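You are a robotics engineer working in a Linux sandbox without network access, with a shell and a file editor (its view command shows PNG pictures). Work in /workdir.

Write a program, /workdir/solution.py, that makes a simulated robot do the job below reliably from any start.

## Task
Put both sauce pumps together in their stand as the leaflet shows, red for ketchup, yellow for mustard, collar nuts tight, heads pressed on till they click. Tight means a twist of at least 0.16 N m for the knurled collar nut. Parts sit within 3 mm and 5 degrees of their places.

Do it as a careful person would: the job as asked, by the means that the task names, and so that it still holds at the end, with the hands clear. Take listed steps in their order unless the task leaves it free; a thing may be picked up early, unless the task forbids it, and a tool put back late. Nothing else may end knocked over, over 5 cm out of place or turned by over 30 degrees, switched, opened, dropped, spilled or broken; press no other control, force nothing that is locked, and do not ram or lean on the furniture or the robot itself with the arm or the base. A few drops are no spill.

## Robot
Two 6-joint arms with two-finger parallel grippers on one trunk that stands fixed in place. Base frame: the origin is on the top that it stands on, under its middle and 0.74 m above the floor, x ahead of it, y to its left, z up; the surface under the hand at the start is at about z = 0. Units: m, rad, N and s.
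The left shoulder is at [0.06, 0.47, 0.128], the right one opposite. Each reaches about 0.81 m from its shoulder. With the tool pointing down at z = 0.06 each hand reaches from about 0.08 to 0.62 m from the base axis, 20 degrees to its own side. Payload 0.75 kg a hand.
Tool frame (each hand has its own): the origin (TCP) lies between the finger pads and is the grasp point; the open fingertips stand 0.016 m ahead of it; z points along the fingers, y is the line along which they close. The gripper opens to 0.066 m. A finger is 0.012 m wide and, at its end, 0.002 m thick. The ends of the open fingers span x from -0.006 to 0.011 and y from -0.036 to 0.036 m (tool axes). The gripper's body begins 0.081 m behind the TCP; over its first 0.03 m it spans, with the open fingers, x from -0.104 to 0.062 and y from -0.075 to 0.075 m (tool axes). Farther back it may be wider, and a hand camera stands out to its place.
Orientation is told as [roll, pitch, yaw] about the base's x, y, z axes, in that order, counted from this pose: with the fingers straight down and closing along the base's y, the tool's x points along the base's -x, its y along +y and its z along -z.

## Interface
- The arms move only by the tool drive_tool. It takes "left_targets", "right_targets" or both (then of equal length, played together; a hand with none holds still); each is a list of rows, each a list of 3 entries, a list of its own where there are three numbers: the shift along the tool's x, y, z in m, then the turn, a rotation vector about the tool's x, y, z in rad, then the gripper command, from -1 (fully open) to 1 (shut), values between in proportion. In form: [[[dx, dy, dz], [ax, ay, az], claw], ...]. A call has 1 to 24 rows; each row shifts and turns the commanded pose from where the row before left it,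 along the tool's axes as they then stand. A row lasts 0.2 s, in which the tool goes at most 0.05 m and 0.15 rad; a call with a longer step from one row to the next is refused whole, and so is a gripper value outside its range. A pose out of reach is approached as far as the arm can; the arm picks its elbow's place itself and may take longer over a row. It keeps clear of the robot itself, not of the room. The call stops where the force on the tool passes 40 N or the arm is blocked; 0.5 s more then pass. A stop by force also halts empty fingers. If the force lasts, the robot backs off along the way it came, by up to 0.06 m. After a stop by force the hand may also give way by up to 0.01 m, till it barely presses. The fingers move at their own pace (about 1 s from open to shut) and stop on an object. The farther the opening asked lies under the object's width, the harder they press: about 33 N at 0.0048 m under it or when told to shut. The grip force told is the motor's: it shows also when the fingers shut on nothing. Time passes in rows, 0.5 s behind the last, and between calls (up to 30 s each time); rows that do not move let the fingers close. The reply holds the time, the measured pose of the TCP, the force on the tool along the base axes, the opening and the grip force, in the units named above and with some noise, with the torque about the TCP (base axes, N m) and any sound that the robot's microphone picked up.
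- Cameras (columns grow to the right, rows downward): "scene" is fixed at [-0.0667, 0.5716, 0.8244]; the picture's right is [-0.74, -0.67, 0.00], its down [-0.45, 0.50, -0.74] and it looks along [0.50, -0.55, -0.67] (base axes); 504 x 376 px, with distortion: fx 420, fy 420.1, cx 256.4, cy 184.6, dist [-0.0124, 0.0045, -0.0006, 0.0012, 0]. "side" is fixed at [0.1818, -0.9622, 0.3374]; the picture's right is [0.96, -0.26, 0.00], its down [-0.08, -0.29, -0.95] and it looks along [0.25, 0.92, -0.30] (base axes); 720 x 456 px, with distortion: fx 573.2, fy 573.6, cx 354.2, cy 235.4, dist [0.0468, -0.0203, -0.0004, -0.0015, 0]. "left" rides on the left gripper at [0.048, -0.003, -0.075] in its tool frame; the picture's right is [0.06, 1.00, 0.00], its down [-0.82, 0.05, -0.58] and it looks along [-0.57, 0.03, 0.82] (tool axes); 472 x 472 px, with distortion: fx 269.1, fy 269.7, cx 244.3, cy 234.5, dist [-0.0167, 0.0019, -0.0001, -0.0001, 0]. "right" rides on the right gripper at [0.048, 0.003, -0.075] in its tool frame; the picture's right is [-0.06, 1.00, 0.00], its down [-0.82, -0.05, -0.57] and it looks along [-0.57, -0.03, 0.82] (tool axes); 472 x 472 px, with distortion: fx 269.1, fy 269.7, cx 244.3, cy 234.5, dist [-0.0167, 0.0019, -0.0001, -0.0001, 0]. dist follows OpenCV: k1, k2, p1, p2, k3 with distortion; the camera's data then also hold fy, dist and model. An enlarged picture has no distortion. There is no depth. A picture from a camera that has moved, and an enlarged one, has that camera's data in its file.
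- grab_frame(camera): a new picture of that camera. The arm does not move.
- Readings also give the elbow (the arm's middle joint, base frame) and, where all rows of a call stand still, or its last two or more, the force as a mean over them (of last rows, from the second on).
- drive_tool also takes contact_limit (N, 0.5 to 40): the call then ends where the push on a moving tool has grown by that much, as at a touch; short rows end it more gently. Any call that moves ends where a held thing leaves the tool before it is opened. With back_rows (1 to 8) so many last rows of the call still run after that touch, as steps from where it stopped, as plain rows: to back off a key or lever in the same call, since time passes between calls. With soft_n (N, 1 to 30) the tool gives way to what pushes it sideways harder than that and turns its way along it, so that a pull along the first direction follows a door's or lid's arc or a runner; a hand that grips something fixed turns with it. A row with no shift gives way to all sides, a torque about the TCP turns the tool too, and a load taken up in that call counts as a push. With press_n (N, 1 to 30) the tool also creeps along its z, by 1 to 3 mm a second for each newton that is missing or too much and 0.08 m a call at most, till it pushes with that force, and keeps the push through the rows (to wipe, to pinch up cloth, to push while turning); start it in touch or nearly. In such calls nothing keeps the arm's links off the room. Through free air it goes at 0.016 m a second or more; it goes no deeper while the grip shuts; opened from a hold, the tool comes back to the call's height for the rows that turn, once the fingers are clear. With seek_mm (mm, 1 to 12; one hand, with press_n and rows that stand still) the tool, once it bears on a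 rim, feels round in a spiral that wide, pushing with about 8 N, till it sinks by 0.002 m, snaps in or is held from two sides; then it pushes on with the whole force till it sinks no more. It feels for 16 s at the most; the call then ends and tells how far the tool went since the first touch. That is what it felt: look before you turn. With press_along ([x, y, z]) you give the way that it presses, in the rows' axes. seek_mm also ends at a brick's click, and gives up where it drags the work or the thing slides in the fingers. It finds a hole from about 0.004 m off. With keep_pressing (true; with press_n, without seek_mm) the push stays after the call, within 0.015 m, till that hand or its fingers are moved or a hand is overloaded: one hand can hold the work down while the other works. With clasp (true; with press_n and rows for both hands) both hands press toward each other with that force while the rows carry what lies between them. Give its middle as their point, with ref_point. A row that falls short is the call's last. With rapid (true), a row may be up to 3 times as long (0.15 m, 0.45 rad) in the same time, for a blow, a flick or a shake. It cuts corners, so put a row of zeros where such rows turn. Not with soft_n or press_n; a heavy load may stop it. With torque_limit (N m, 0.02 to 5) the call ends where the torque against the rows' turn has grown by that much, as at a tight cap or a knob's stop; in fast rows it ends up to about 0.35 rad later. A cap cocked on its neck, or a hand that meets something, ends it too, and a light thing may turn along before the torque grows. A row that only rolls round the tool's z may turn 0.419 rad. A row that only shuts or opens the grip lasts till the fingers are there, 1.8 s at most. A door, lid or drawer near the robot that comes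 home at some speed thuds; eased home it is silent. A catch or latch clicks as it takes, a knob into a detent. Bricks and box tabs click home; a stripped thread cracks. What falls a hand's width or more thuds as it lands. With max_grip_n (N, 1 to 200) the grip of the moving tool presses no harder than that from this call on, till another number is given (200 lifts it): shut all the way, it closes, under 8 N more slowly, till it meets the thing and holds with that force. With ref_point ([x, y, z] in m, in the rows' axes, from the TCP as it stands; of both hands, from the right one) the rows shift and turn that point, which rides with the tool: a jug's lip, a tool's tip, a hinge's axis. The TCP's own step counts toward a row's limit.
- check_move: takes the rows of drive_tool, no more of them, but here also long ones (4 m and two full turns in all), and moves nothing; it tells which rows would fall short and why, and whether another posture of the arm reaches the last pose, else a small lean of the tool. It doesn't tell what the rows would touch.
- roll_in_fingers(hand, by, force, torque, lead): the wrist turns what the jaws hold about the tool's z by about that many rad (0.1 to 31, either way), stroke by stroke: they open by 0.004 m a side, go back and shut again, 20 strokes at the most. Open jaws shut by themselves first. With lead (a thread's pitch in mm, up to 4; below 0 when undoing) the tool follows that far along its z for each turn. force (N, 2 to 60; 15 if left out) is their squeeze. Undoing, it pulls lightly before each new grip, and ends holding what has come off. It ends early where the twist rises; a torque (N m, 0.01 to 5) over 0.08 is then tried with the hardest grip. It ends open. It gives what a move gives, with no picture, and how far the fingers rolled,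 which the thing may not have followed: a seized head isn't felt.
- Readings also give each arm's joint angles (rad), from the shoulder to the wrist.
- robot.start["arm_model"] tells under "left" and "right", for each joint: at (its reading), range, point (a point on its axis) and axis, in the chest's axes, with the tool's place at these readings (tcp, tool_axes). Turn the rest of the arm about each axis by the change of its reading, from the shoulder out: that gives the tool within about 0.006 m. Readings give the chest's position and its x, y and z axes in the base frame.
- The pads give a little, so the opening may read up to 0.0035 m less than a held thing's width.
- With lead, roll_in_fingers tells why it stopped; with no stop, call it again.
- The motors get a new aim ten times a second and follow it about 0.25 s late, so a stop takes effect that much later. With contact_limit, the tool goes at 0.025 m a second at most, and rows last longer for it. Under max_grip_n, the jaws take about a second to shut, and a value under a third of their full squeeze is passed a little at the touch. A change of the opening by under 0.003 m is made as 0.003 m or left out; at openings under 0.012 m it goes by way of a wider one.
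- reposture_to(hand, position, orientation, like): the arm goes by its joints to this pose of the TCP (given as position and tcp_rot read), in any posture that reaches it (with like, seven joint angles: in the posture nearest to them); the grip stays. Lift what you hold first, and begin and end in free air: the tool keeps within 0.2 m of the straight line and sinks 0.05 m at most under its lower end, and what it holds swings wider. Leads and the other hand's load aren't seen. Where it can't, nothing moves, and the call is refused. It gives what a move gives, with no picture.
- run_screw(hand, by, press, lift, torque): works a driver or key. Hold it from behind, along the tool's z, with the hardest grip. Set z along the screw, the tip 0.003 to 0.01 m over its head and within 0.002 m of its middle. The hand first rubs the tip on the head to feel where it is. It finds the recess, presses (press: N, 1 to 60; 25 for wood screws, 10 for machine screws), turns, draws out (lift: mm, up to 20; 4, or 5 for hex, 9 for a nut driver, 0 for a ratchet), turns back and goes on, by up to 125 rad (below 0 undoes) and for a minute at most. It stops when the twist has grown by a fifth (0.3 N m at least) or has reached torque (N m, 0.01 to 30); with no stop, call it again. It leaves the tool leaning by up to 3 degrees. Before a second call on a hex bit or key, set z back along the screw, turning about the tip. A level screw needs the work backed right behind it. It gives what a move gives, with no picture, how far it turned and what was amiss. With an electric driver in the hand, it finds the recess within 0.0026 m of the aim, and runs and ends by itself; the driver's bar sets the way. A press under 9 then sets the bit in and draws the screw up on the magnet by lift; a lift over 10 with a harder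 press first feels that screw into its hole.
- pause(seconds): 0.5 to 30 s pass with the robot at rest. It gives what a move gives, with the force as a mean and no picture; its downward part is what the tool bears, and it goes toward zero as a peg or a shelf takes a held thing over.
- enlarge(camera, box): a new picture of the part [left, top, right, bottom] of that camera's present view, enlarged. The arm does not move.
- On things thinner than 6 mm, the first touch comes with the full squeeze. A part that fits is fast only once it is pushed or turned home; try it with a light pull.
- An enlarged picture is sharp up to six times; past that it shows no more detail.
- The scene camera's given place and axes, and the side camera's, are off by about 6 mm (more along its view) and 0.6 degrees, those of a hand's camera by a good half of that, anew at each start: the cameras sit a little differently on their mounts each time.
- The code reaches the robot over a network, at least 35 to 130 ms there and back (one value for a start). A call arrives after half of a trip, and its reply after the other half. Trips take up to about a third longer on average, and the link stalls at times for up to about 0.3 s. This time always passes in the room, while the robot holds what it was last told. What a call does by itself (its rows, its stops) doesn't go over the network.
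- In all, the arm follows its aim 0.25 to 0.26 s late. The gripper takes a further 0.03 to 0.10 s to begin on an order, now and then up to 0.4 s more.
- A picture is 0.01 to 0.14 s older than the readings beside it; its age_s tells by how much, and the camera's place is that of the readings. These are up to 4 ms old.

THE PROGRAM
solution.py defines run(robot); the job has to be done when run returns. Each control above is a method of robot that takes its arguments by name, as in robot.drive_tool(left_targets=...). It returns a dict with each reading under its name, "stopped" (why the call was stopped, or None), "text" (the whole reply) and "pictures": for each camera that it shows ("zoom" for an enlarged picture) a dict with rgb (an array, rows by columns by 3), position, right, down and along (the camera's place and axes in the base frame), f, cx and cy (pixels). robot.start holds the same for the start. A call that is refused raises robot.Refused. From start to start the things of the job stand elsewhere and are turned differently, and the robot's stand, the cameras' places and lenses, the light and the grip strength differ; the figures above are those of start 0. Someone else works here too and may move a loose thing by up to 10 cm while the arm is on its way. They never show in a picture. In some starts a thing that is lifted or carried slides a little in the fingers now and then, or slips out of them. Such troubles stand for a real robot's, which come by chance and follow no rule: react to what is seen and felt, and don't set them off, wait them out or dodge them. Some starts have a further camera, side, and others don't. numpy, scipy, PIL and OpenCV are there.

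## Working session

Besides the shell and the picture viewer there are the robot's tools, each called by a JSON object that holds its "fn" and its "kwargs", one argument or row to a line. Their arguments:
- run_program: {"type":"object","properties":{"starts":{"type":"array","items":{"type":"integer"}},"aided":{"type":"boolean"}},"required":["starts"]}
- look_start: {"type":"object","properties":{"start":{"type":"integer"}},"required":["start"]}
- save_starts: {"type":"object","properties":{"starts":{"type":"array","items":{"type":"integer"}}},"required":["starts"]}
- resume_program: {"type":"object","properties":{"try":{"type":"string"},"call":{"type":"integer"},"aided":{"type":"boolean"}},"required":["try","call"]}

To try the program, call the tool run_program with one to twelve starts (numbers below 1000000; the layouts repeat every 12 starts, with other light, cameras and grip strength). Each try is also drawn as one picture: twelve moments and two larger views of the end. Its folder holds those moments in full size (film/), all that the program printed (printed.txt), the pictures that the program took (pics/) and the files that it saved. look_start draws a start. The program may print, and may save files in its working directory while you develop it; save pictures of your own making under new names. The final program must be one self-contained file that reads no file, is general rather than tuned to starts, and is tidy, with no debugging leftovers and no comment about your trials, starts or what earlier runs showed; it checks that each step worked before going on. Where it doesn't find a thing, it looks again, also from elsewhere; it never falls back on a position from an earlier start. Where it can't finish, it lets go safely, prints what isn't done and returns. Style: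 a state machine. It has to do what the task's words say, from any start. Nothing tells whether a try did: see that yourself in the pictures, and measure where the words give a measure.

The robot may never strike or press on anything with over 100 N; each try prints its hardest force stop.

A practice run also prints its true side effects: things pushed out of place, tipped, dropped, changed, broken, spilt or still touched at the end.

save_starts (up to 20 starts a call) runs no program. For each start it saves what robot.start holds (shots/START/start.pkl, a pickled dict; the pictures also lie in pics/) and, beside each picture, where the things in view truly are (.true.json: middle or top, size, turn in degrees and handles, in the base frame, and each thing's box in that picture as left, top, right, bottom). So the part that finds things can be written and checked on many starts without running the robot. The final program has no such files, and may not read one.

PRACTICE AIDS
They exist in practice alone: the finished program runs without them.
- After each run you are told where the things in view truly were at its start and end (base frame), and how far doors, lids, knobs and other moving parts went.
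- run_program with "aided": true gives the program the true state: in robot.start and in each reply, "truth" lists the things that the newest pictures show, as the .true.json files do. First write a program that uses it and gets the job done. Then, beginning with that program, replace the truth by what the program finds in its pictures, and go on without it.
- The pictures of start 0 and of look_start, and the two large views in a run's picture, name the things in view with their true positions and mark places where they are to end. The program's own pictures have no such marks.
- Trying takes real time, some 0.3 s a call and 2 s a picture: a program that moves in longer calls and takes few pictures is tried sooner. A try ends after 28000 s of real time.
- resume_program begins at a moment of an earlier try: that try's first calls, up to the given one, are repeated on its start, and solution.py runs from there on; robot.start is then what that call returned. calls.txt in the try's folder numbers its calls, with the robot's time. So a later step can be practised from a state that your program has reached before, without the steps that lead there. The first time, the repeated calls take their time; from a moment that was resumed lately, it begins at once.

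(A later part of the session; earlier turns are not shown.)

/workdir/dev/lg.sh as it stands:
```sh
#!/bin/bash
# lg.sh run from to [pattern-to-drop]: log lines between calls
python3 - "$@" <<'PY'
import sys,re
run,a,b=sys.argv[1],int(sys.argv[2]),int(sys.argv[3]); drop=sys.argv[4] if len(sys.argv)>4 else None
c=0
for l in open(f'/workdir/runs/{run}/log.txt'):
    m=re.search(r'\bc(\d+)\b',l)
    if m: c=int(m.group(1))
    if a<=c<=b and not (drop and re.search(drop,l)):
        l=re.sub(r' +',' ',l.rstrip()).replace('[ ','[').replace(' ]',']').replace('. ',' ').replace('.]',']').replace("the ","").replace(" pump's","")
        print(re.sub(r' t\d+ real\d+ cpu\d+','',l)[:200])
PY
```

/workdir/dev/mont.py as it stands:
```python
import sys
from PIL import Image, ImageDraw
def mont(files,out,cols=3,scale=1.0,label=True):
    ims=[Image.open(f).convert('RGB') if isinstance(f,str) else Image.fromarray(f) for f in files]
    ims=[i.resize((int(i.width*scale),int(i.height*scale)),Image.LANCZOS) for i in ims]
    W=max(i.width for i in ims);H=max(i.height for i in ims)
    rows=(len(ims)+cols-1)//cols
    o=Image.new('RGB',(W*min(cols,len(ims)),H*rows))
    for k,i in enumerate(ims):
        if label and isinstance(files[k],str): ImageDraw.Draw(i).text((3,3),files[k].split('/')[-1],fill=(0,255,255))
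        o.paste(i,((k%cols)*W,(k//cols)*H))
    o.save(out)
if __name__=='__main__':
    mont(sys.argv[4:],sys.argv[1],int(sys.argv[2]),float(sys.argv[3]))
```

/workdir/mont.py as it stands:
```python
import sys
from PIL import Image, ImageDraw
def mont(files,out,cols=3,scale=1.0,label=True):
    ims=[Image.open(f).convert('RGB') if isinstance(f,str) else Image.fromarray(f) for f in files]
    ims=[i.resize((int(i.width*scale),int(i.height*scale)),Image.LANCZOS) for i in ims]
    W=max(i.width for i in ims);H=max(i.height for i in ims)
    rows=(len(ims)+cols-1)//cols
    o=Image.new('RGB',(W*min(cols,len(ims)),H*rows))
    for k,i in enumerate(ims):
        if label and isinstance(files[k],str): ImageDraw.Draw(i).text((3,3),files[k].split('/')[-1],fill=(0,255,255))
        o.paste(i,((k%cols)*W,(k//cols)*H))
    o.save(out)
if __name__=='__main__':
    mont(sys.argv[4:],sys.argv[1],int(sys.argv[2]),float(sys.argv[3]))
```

```bash
cd /workdir && grep -n "STATE choose" runs/019_start3/log.txt | head -5; dev/lg.sh 019_start3 0 175 "drive|find" | sed -n 1,200p | awk '/red lid/{f=1} f' | head -75
```

```text
30:STATE choose c30 t44 real141 cpu40  
116:STATE choose c83 t132 real235 cpu45  
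183:STATE choose c129 t185 real301 cpu49  
STATE reach c129 red lid left tilt 0 az -124 -> red jar
 fit c135 l x1.0 rhead unseen
 fit c135 l x1.0 rlid n160 q0.96 b2 s1.6 [-0.4 1.6 0.7 -0 -0 0.1]
 fit c136 l x3.1 rlid n160 q0.97 b1 s2.0 [0.2 0.3 0 0.1 0 0]
 fit c138 l x2.1 rlid n153 q0.88 b4 s0.6 [-0.1 0 0.2 0.1 0 -0]
 fit c140 l x2.0 rlid n144 q0.86 b3 s0.5 [-0 -0.1 -0.1 0.1 0 -0]
 fit c142 l x1.7 rlid n138 q0.89 b3 s0.5 [0 0 -0.2 0.1 0 -0]
STATE grasp c142 red lid
 fit c145 l x1.6 rlid n126 q0.91 b7 s0.2 [0.1 -0.1 0.1 0.1 0 0.1]
STATE carry c145 red lid inhand [-0.8 0.1 -0.6 -0.1 -0.1 0.1] lean 0.4 miss [-232.4 89.4 -44] tilt 0
 fit c147 l x1.0 -stand n21 q0.85 b2 s2.3 [-2.4 0.1 -0.6 0 -0 -0.2]
 fit c147 l x1.0 -leaflet unseen
 fit c147 l x1.0 rrack unseen
 fit c148 l x1.6 -stand n22 q0.63 b1 s0.5 [-0.2 0.1 -0 0 -0 -0]
 fit c148 l x1.6 -stand unseen
 fit c148 l x1.6 rjar n34 q0.55 b2 s1.6 [0.1 0.4 0.2 0.3 -0 0]
 fit c148 l x1.6 rlid n126 q0.87 b4 s0.1 [0 0 0 0 -0 0]
STATE line_up c148 red lid inhand [-0.8 0.1 -0.7 -0.1 -0.1 0.1] lean 1.4 miss [0.6 -29 52.5] tilt 1
 fit c150 l x1.6 -stand n61 q0.72 b3 s2.5 [1.6 -0.3 0.7 -0.1 0.1 0.1]
 fit c150 l x1.6 -stand n61 q0.77 b30 s2.0 [2.6 -0.7 0.9 -0.2 0.1 0.1]
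 fit c150 l x1.6 rjar n30 q0.82 b1 s1.9 [0.2 0.3 0.5 -0.1 0 0]
 fit c150 l x1.6 rlid n126 q0.89 b4 s0.1 [0 0 -0 -0 0 -0]
 fit c152 l x1.6 -stand n60 q0.73 b2 s2.0 [0.6 -0.3 0.5 -0.2 -0 0.1]
 fit c152 l x1.6 -stand n60 q0.72 b32 s1.4 [1.3 -0.5 0.5 -0.2 0 0]
 fit c152 l x1.6 rjar n32 q0.79 b1 s1.3 [0.1 0.3 0.1 -0.1 0 0]
 fit c152 l x1.6 rlid n126 q0.89 b4 s0.1 [-0 0 -0 0 0 -0]
STATE lower c152 red lid inhand [-0.8 0.1 -0.7 -0.1 -0.1 0.1] lean 0.4 miss [0 -0.3 10.6] tilt 1
 fit c157 l x1.6 -stand n59 q0.75 b4 s1.5 [0.3 -0.3 0.5 -0.2 0 0.1]
 fit c157 l x1.6 -stand n59 q0.73 b33 s1.5 [0.3 -0.4 0.6 -0.2 0 0.1]
 fit c157 l x1.6 rjar n37 q0.75 b3 s2.8 [-0.6 -1 -0.3 0.7 -0.1 -0.1]
 fit c157 l x1.6 rlid n126 q0.94 b4 s3.0 [0.1 1 0.4 -3.3 0.3 0.3]
PRINT trouble: red lid stays too high
STATE recover c157 red lid
STATE carry c159 red lid inhand [-1.8 0.3 -1 -0.7 -3.3 0.2] lean 3.4 miss [1.5 -1.9 35.9] tilt 0
 fit c161 l x1.0 -stand n23 q0.69 b2 s0.9 [0.5 -0.2 0.8 -0 0 0.1]
 fit c161 l x1.0 -stand unseen
 fit c161 l x1.0 -leaflet unseen
 fit c161 l x1.0 rrack unseen
 fit c162 l x1.6 -stand n23 q0.56 b1 s1.1 [-0.4 0.1 0.3 -0 0 -0.1]
 fit c162 l x1.6 -stand unseen
 fit c162 l x1.6 rjar n41 q0.69 b2 s1.3 [0.5 0.6 -0.8 0.1 -0.2 0.1]
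 fit c162 l x1.6 rlid n126 q0.89 b4 s0.2 [-0 0 0.1 -0.1 -0 -0]
STATE line_up c162 red lid inhand [-1.8 0.3 -0.9 -0.7 -3.4 0.2] lean 0.3 miss [2.6 -30.6 48.4] tilt 4
 fit c165 l x1.7 -stand n42 q0.91 b3 s0.7 [-0.3 0.1 0.1 -0 0 -0.1]
 fit c165 l x1.7 rjar unseen
 fit c165 l x1.7 rlid n126 q0.91 b4 s0.1 [0 0 0 0 -0 0]
 fit c170 l x1.7 -stand n55 q0.81 b2 s0.7 [0.3 0 -0 -0.1 0 0]
 fit c170 l x1.7 rjar unseen
 fit c170 l x1.7 rlid n126 q0.91 b4 s0.1 [-0 -0 -0.1 -0 -0.1 0]
 fit c173 l x1.7 -stand n43 q0.83 b2 s0.3 [0 -0 0.2 -0 0 -0]
 fit c173 l x1.7 rjar unseen
 fit c173 l x1.7 rlid n126 q0.90 b4 s0.1 [0 0 0.1 0 0.1 0]
STATE lower c173 red lid inhand [-1.8 0.3 -0.9 -0.7 -3.4 0.2] lean 0.2 miss [0.5 -0.3 10.4] tilt 4
```

```bash
cd /workdir && python3 mont.py v/a.png 4 0.62 runs/019_start3/ov/{0147,0148,0152,0157}.jpg runs/019_start5/ov/{0048,0053,0062,0067}.jpg 2>&1 | tail -1; ls runs/019_start5/ov | head -24 | tr '\n' ' '; dev/lg.sh 019_start5 43 82 "unseen" | head -60
```

```text
0015.jpg 0030.jpg 0034.jpg 0035.jpg 0037.jpg 0039.jpg 0042.jpg 0045.jpg 0047.jpg 0048.jpg 0050.jpg 0053.jpg 0058.jpg 0062.jpg 0063.jpg 0065.jpg 0067.jpg 0074.jpg 0075.jpg 0079.jpg 0080.jpg 0084.jpg 0108.jpg 0109.jpg  c44 r drive3 [0.1 -0 39.8] miss [-0.1 0.2 -2.9] F [-0.3 1.1 -5.8] w 2.2
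 fit c45 r x1.6 rjar n74 q0.82 b23 s0.9 [0.3 0.5 -0.9 -0.2 -0.1 0.3]
STATE carry c45 red jar inhand [0.5 0.3 -1.7 -0.1 -0.3 0.3] lean 0.3 miss [19.7 164.9 29.6] tilt 1
 c46 r drive2 [21 -152.1 42.5] miss [-0.7 0.4 -0.7] F [6.8 6 0.2] w 2.2
 fit c47 r x1.0 -stand n118 q0.86 b2 s0.8 [0.2 0.4 0.2 0.1 -0 0]
 fit c48 r x1.0 -stand n119 q0.88 b1 s0.7 [0.1 0 0 0.1 -0 0]
 fit c48 r x1.0 rjar n78 q0.78 b8 s0.5 [-0 -0.2 0.3 0.1 0.1 -0.1]
 fit c48 r x1.0 rjar n78 q0.88 b37 s2.7 [-3 6.6 6.6 -6.2 -1.7 -1.2]
STATE line_up c48 red jar inhand [-8.5 -3.2 -0.2 2.3 -6.4 0.3] lean 6.4 miss [37.2 9.9 69.9] tilt 0
 c49 r drive3 [-29.2 -10 -28.6] miss [-0.5 -0.3 0.1] F [7 6.2 -0.7] w 2.2
 fit c50 r x1.0 -stand n218 q0.68 b2 s0.6 [0.1 0.3 0.1 -0 0 -0]
 fit c50 r x1.0 -stand n218 q0.68 b20 s0.5 [0.1 0.6 0.4 0.1 -0 0]
 fit c50 r x1.0 rjar n98 q0.84 b7 s0.9 [0.2 1 -1.6 -0.1 0 -0.2]
 c51 r drive1 [0.3 0 -8.8] miss [-0.3 0.3 1.7] F [0.7 0.7 3.1] w 2.2
 c52 r drive1 [0 -0.5 -1.7] miss [-0.1 0.3 0] F [0.8 1.4 1.9] w 2.2
 fit c53 r x1.0 -stand n211 q0.67 b1 s1.0 [0.2 0.1 -0.2 0.2 -0 0.1]
 fit c53 r x1.0 -stand n211 q0.68 b21 s0.9 [0.2 0.1 -0 0.2 -0 0.1]
 fit c53 r x1.0 rjar n94 q0.82 b8 s0.3 [-0 0.1 -0.2 -0 0 -0]
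STATE lower c53 red jar inhand [-8.4 -3.1 -2.2 2.4 -6.5 0] lean 0.1 miss [0 0.4 35.3] tilt 7
 c54 r drive1 [0.3 -0.3 -3] miss [0.7 -1 1.4] F [0.2 -0.7 4.6] w 2.2
 c55 r drive1 [-0.7 1 -4.4] miss [1.2 -0.1 2.9] F [0.5 -0.6 6.2] w 2.2
 c56 r drive1 [-1.2 0.1 -5.9] miss [1.7 -0.1 4.3] F [2 -0.6 9] w 2.4
 c57 r drive1 [0 0 0] miss [-0.1 0 -0] F [-3.9 -4.2 1.4] w 2.4
 fit c58 r x1.0 -stand n189 q0.72 b3 s0.7 [0 0.1 -0.3 0.1 0 0.1]
 fit c58 r x1.0 -stand n189 q0.72 b22 s0.7 [0 0.1 -0.3 0.1 0 0.1]
 fit c58 r x1.0 rjar n95 q0.74 b8 s1.6 [-0.8 -0.2 -0.1 0.2 0.5 0.7]
 fit c58 r x1.0 rjar n95 q0.83 b33 s0.7 [-2.2 -0.9 1.7 0.1 -0.2 0.1]
PRINT trouble: red jar stays too high
STATE recover c58 red jar
 c60 r drive3 [0.1 0.1 30] miss [-0.7 0.1 -2.3] F [0.1 0.3 -5.5] w 2.2
STATE carry c60 red jar inhand [-8.6 -5.2 -0.3 2.5 -6.4 0.2] lean 0.7 miss [0.7 -2 56] tilt 8
 c61 r drive1 [27.2 11.9 16.5] miss [-0.1 0.1 1.2] F [-6.2 -5.2 -3.5] w 2.2
 fit c62 r x1.0 -stand n207 q0.83 b2 s0.3 [0.1 0.1 0.2 0 -0 -0]
 fit c63 r x1.0 -stand n206 q0.82 b1 s0.4 [-0 0 0.1 0 -0 -0]
 fit c63 r x1.0 rjar n96 q0.65 b8 s0.9 [0.1 -0.1 -0.1 -0.1 -1 -0.7]
 fit c63 r x1.0 rjar n96 q0.75 b33 s1.2 [4.7 -0.4 -0.7 0.2 1.5 1]
STATE line_up c63 red jar inhand [-8.2 -0.5 -0.6 0.8 -6.3 0.2] lean 1.9 miss [26.8 14.8 74.4] tilt 7
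 c64 r drive3 [-27.3 -12.5 -30.7] miss [1.1 -0.8 -0.7] F [6.8 6.7 -0.5] w 2.2
 fit c65 r x1.0 -stand n213 q0.69 b2 s0.6 [-0.1 0.1 -0 -0 0.1 -0.1]
 fit c65 r x1.0 -stand n213 q0.69 b20 s0.2 [-0.1 0 -0 -0 0.1 -0.1]
 fit c65 r x1.0 rjar n92 q0.70 b7 s0.6 [0.2 0.4 -0.6 -0 0.6 0.2]
 fit c65 r x1.0 rjar n92 q0.73 b33 s0.1 [0.3 0.1 -0.3 0 0.2 0]
 c66 r drive1 [-1.5 1 -6.9] miss [-0.4 -0.4 0.7] F [-0.4 -0.4 0.3] w 2.2
 fit c67 r x1.0 -stand n209 q0.69 b1 s0.7 [0.1 0.2 -0.2 0 0 0.1]
 fit c67 r x1.0 -stand n209 q0.68 b21 s0.8 [0.1 0.3 -0.2 0.1 0.1 -0]
 fit c67 r x1.0 rjar n88 q0.69 b8 s0.6 [0.2 -0.2 0.3 -0 -0.3 -0.2]
 fit c67 r x1.0 rjar n88 q0.65 b33 s0.5 [1.7 -0.4 0.4 0.1 1.1 0.7]
STATE lower c67 red jar inhand [-8.2 -0.1 -1 0.5 -6.3 0.1] lean 0.4 miss [0.1 -0.1 35.8] tilt 6
 c68 r drive1 [0.2 -0.3 -3.3] miss [-0.2 0.2 0.4] F [0.4 0.7 2] w 2.2
 c69 r drive1 [0.1 -0.2 -3.4] miss [-0.2 0.1 -1.3] F [-2.6 -1.9 0.4] w 2.2
 c70 r drive1 [0.3 -0.1 -1.7] miss [-0.2 -0.1 1.5] F [-0.7 -1.3 4.6] w 2.2
 c71 r drive1 [0.2 0.1 -4.5] miss [0.7 0.8 3.6] F [0.9 0.3 7.8] w 2.2
 c72 r drive1 [-0.7 -0.8 -14] miss [6.7 1.2 8.2] F [5.4 2.5 10.9] w 2.2
 c73 r drive1 [0 0 0] miss [0 0.1 -0.1] F [0.5 -0.5 1.5] w 2.2
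 fit c74 r x1.0 -stand n141 q0.71 b3 s0.3 [-0.1 -0 -0.1 0 -0.1 0.1]
 fit c74 r x1.0 -stand n141 q0.71 b23 s0.2 [-0.1 -0 -0.1 0 -0.1 0.1]
 fit c74 r x1.0 rjar n92 q0.35 b7 s3.0 [-0.5 0.6 -0.4 4.2 -0 -0.1]
 fit c74 r x1.0 rjar n92 q0.55 b33 s5.1 [0 18.8 7.2 -7.5 -2.3 -0.6]
 fit c75 r x1.1 rjar n91 q0.59 b67 s2.4 [2.1 14.2 1.8 -5.1 1.3 0.6]
 fit c75 r x1.1 rjar n91 q0.59 b75 s2.0 [1.9 14.3 1.7 -5.1 1.1 0.5]
```

View /workdir/v/a.png

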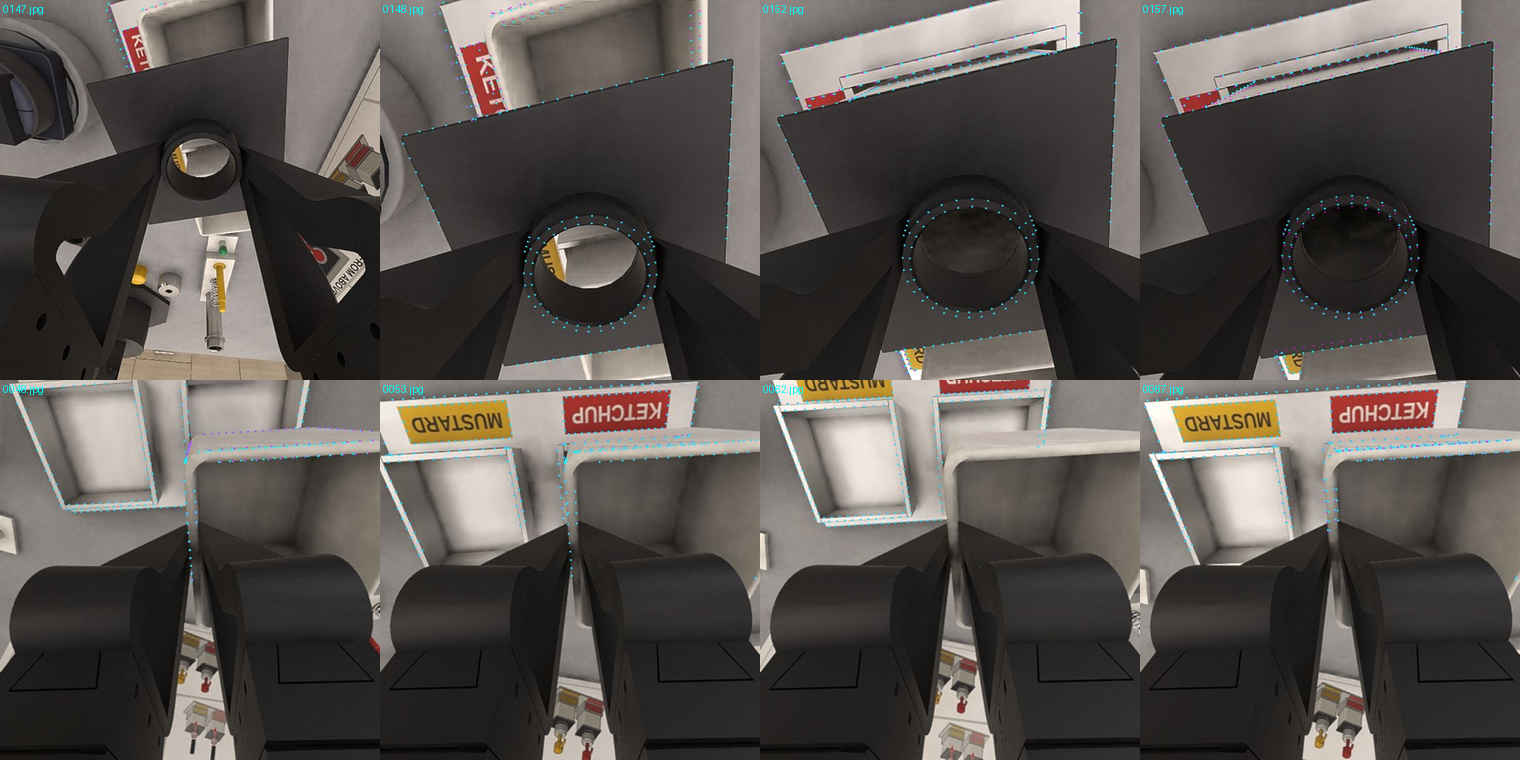

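```bash
cd /workdir && dev/lg.sh 019_start1 343 364 "drive" | head -30; echo; dev/lg.sh 019_start2 466 477 "drive" | head -20; echo;  dev/lg.sh 019_start4 518 542 "stand|jar|lid|ball|spring" | head -40; python3 mont.py v/a.png 4 0.62 runs/019_start1/ov/0349.jpg runs/019_start2/ov/{0475,0476}.jpg runs/019_start0/ov/0535.jpg  runs/019_start4/ov/{0536,0555,0600,0610}.jpg 2>&1 | tail -1
```

```text
 fit c346 r x1.8 -stand n90 q0.87 b5 s0.9 [0.4 -0.4 0.4 0.1 0.1 0]
 fit c346 r x1.8 yjar unseen
 fit c346 r x1.8 ylid n84 q0.79 b6 s1.6 [-0 1.2 -0.4 0.1 -0 -0]
 fit c346 r x1.8 ybarrel n103 q0.80 b14 s0.2 [-0 -0.1 -0.1 0 -0 -0]
STATE let_go c346 yellow barrel inhand [-0.2 -0.2 1.5 0.1 -0.2 -0.1] lean 0.2 miss [1 0.2 0.5] tilt 0
STATE verify c348 yellow barrel
 fit c349 r x4.0 -stand unseen
 fit c349 r x4.0 yjar unseen
 fit c349 r x4.0 ylid n34 q0.72 b5 s1.4 [0.4 0.2 1 0.1 -0.1 0]
 fit c349 r x4.0 ybarrel n114 q0.79 b11 s1.1 [-0.4 0.6 -1.2 -0.1 0 0]
 RESULT yellow barrel [0.3 0.3 -62.9] lean 0.1
 TRUTH pump barrel [431 -235 71] yaw -24.0 tilt 0 | mine [428.9 -240.4 18.9] yaw -73.1 lean 0.1 stand [-73.0]
STATE choose c349
STATE reach c349 red ball right tilt 40 az 71 -> red barrel
 fit c352 r x1.0 -stand unseen
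 fit c352 r x1.0 rrack n90 q0.67 b2 s1.3 [0.7 0.7 -0.7 0 0.4 -0.1]
 fit c352 r x1.0 rrack n90 q0.67 b13 s0.8 [0.7 0.6 -0.6 -0 0.5 -0.2]
 fit c352 r x1.0 rnut unseen
 fit c352 r x1.0 -leaflet n20 q0.97 b1 s3.0 [-1.2 -0.3 -1.5 0.1 -0.4 0]
 fit c353 r x1.0 rrack n90 q0.67 b0 s0.6 [-0.1 0.3 -0.4 0 0 -0]
 fit c353 r x1.0 rrack n90 q0.67 b13 s0.5 [-0 0.3 -0.3 0 0.1 -0]
 fit c353 r x1.0 rball unseen
PRINT trouble: red ball is not where it was
STATE recover c353 red ball
STATE search c357 red ball
 recheck red rack 2 True [493.4 92.5 0.2] yaw -79 lean 0 cpu 0.0
 recheck red ball 2 True [507.2 19.6 22.2] yaw -79 lean 0 cpu 0.0
STATE choose c363
STATE reach c363 red ball right tilt 40 az 71 -> red barrel

 fit c466 r x1.0 -stand unseen
 fit c466 r x1.0 -leaflet n36 q0.99 b1 s1.2 [-0.6 -0.8 -0.4 0.2 -0.1 -0]
 fit c466 r x1.0 rrack n81 q0.98 b2 s1.4 [1.4 0.4 -0.1 -0 0.3 -0.1]
 fit c466 r x1.0 rnut unseen
 fit c467 r x3.8 rrack n21 q0.93 b2 s1.3 [0.2 -0.1 0.7 0 0.1 -0.1]
 fit c467 r x3.8 rpiston n86 q0.83 b10 s3.0 [-0.5 1.1 -2.8 0.3 -0.1 0]
 fit c469 r x3.0 rrack n34 q0.87 b3 s0.7 [0.2 0.3 0.1 0 0 -0]
 fit c469 r x3.0 rpiston n100 q0.85 b2 s1.9 [-0.2 0.6 -1.4 0 -0 0]
 fit c471 r x2.8 rrack n37 q0.85 b3 s0.3 [0 -0.1 -0 0 0 -0]
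 fit c471 r x2.8 rpiston n100 q0.85 b2 s1.4 [-0.1 0.1 -0.8 0 -0 -0]
 fit c473 r x2.3 rrack n39 q0.86 b3 s0.5 [-0.2 0.1 0.1 0 0 0]
 fit c473 r x2.3 rpiston n100 q0.88 b2 s1.3 [-0.1 -0.1 -0.5 -0 -0 -0]
STATE grasp c473 red piston
 fit c476 r x2.1 rpiston n100 q0.84 b14 s0.7 [0 0.1 0.8 0.1 -0 -0.1]
STATE carry c476 red piston inhand [-0.3 -0 -0.7 0.1 0.2 -0.1] lean 0.7 miss [89 175 -36.8] tilt 29

 c519 r drive3 [0 0 40.2] miss [0.9 0.7 -3.5] F [-0.3 0.3 -4.1] w 10.9
 fit c520 r x2.7 ypiston n99 q0.76 b21 s0.8 [-0.4 -0.3 0.5 -0.2 -0.4 -0.4]
 fit c520 r x2.7 ypiston n99 q0.73 b61 s0.5 [-0.6 -0.6 1.2 0.1 0.7 -2.2]
STATE carry c520 yellow piston inhand [-1.5 -0.4 -2.5 0.6 -0.6 -0.1] lean 0.4 miss [124.7 -199 -37.1] tilt 1
 c521 r drive2 [-102.4 219.6 121] miss [-0.5 0.6 1] F [-5.1 -4.8 -3.9] w 10.9
 fit c523 r x1.9 ybarrel n120 q0.79 b1 s0.6 [-0.1 0.4 -0.8 0.1 0 -0]
 fit c523 r x1.9 ypiston n92 q0.80 b9 s0.5 [-0.2 -0.1 0.1 0 -0.1 -0]
STATE line_up c523 yellow piston inhand [-1.5 -0.6 -2.4 0.6 -0.5 -0.1] lean 0.3 miss [22.9 20.8 85.3] tilt 1
 c524 r drive3 [-22.3 -21.1 -31.9] miss [1.4 -0.5 -0.7] F [5.8 5 2.2] w 10.9
 c525 r drive1 [-1.3 0.8 0.9] miss [0.6 -0.8 0.1] F [6 5.5 1.4] w 10.9
 fit c526 r x2.5 ybarrel n78 q0.85 b2 s0.7 [-0.1 0.3 -0.8 -0.1 0 -0]
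 fit c526 r x2.5 ypiston n96 q0.78 b12 s0.2 [0 -0 0.1 0 0.3 -0.4]
 c527 r drive1 [-1 0.5 -7.1] miss [-1.5 -0.6 0.1] F [5.5 3.1 2.9] w 10.9
 c528 r drive1 [1.9 0.8 -0.1] miss [-1.1 -0.4 0.1] F [-4.5 -3.2 -2.5] w 10.9
 c529 r drive1 [1 0.3 -0.1] miss [0.8 0.4 1] F [-5.3 -3.8 -3.3] w 10.9
 c530 r drive1 [-1 -0.6 -1] miss [0.9 0.6 0.8] F [4.6 3.9 2.2] w 10.9
 fit c531 r x2.5 ybarrel n81 q0.83 b2 s0.5 [-0 0.2 -0.5 -0.1 -0 -0]
 fit c531 r x2.5 ypiston n96 q0.80 b12 s0.1 [0.1 0 0 -0 -0 0.2]
 c532 r drive1 [-1.2 -0.7 -0.9] miss [0.7 0.3 0.5] F [5.7 4.2 1.6] w 10.9
 c533 r drive1 [-0.6 -0.2 -0.5] miss [0.6 0.2 0.5] F [3.9 3.8 0.9] w 10.9
 c534 r drive1 [-0.7 -0.2 -0.5] miss [-0.2 -0.5 -0.9] F [6.5 4.7 2.3] w 10.9
 c535 r drive1 [0.4 0.8 0.9] miss [-0.4 -0.1 -0.2] F [-3.3 -2.3 -2.8] w 10.9
 fit c536 r x2.6 ybarrel n80 q0.85 b2 s0.6 [-0 0.3 -0.8 -0.1 0 -0]
 fit c536 r x2.6 ypiston n96 q0.78 b12 s0.2 [0.1 -0 0 0 0.2 -0.2]
STATE lower c536 yellow piston inhand [-1.5 -0.5 -2.3 0.5 -0.5 -0.7] lean 0.6 miss [0.1 0.4 46.5] tilt 1
 c537 r drive1 [-0.5 -0.2 -3] miss [0.6 0.5 0.2] F [4.4 4 2.9] w 10.9
 c538 r drive1 [-0.8 -1 -3.2] miss [-0.1 0.4 -0.9] F [5.5 5 3] w 10.9
 c539 r drive1 [0.5 -0.4 -2.1] miss [-0.5 0.3 2] F [4.9 4 6.2] w 10.9
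 c540 r drive1 [0.5 -0.3 -5] miss [0.3 0.9 3] F [0.8 0.3 8.4] w 10.9
 c541 r drive1 [-0.9 -1.5 -13.5] miss [0.6 0.9 4.6] F [0.9 1.7 9.7] w 10.9
 c542 r drive1 [-0 0 -0] miss [-0 0 0.1] F [-0.1 0.5 8.1] w 10.9
FileNotFoundError: [Errno 2] No such file or directory: 'runs/019_start2/ov/0475.jpg'
```

```bash
cd /workdir && ls && wc -l src/*.py dev/*.py
```

```text
__pycache__
build.sh
dev
mont.py
pics
runs
shots
solution.py
src
start0
v
    35 src/00_head.py
    92 src/10_geometry.py
    73 src/20_kinematics.py
   266 src/30_shapes.py
   124 src/40_atlas.py
   156 src/50_vision.py
   188 src/60_arm.py
    89 src/70_eyes.py
   172 src/75_finder.py
   264 src/80_planner.py
    96 src/85_cell.py
   376 src/90_job.py
    20 dev/a1.py
    45 dev/a10.py
    11 dev/a11.py
    25 dev/a2.py
     8 dev/a3.py
    11 dev/a4.py
    16 dev/a5.py
    23 dev/a6.py
    25 dev/a7.py
    14 dev/a8.py
     9 dev/a9.py
   109 dev/dbg.py
    35 dev/dry.py
    21 dev/e1.py
    31 dev/e2.py
    17 dev/e3.py
    24 dev/e4.py
    37 dev/meas1.py
    12 dev/meas2.py
    42 dev/meas3.py
    10 dev/meas4.py
    32 dev/meas5.py
    46 dev/meas6.py
    12 dev/mklay.py
    14 dev/mont.py
    26 dev/off.py
    12 dev/plot.py
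    32 dev/t1.py
    24 dev/t2.py
    42 dev/t3.py
   104 dev/t4.py
   104 dev/t5.py
   113 dev/t6.py
    12 dev/t7.py
   157 dev/vis0.py
    37 dev/xlib.py
  3243 total
```

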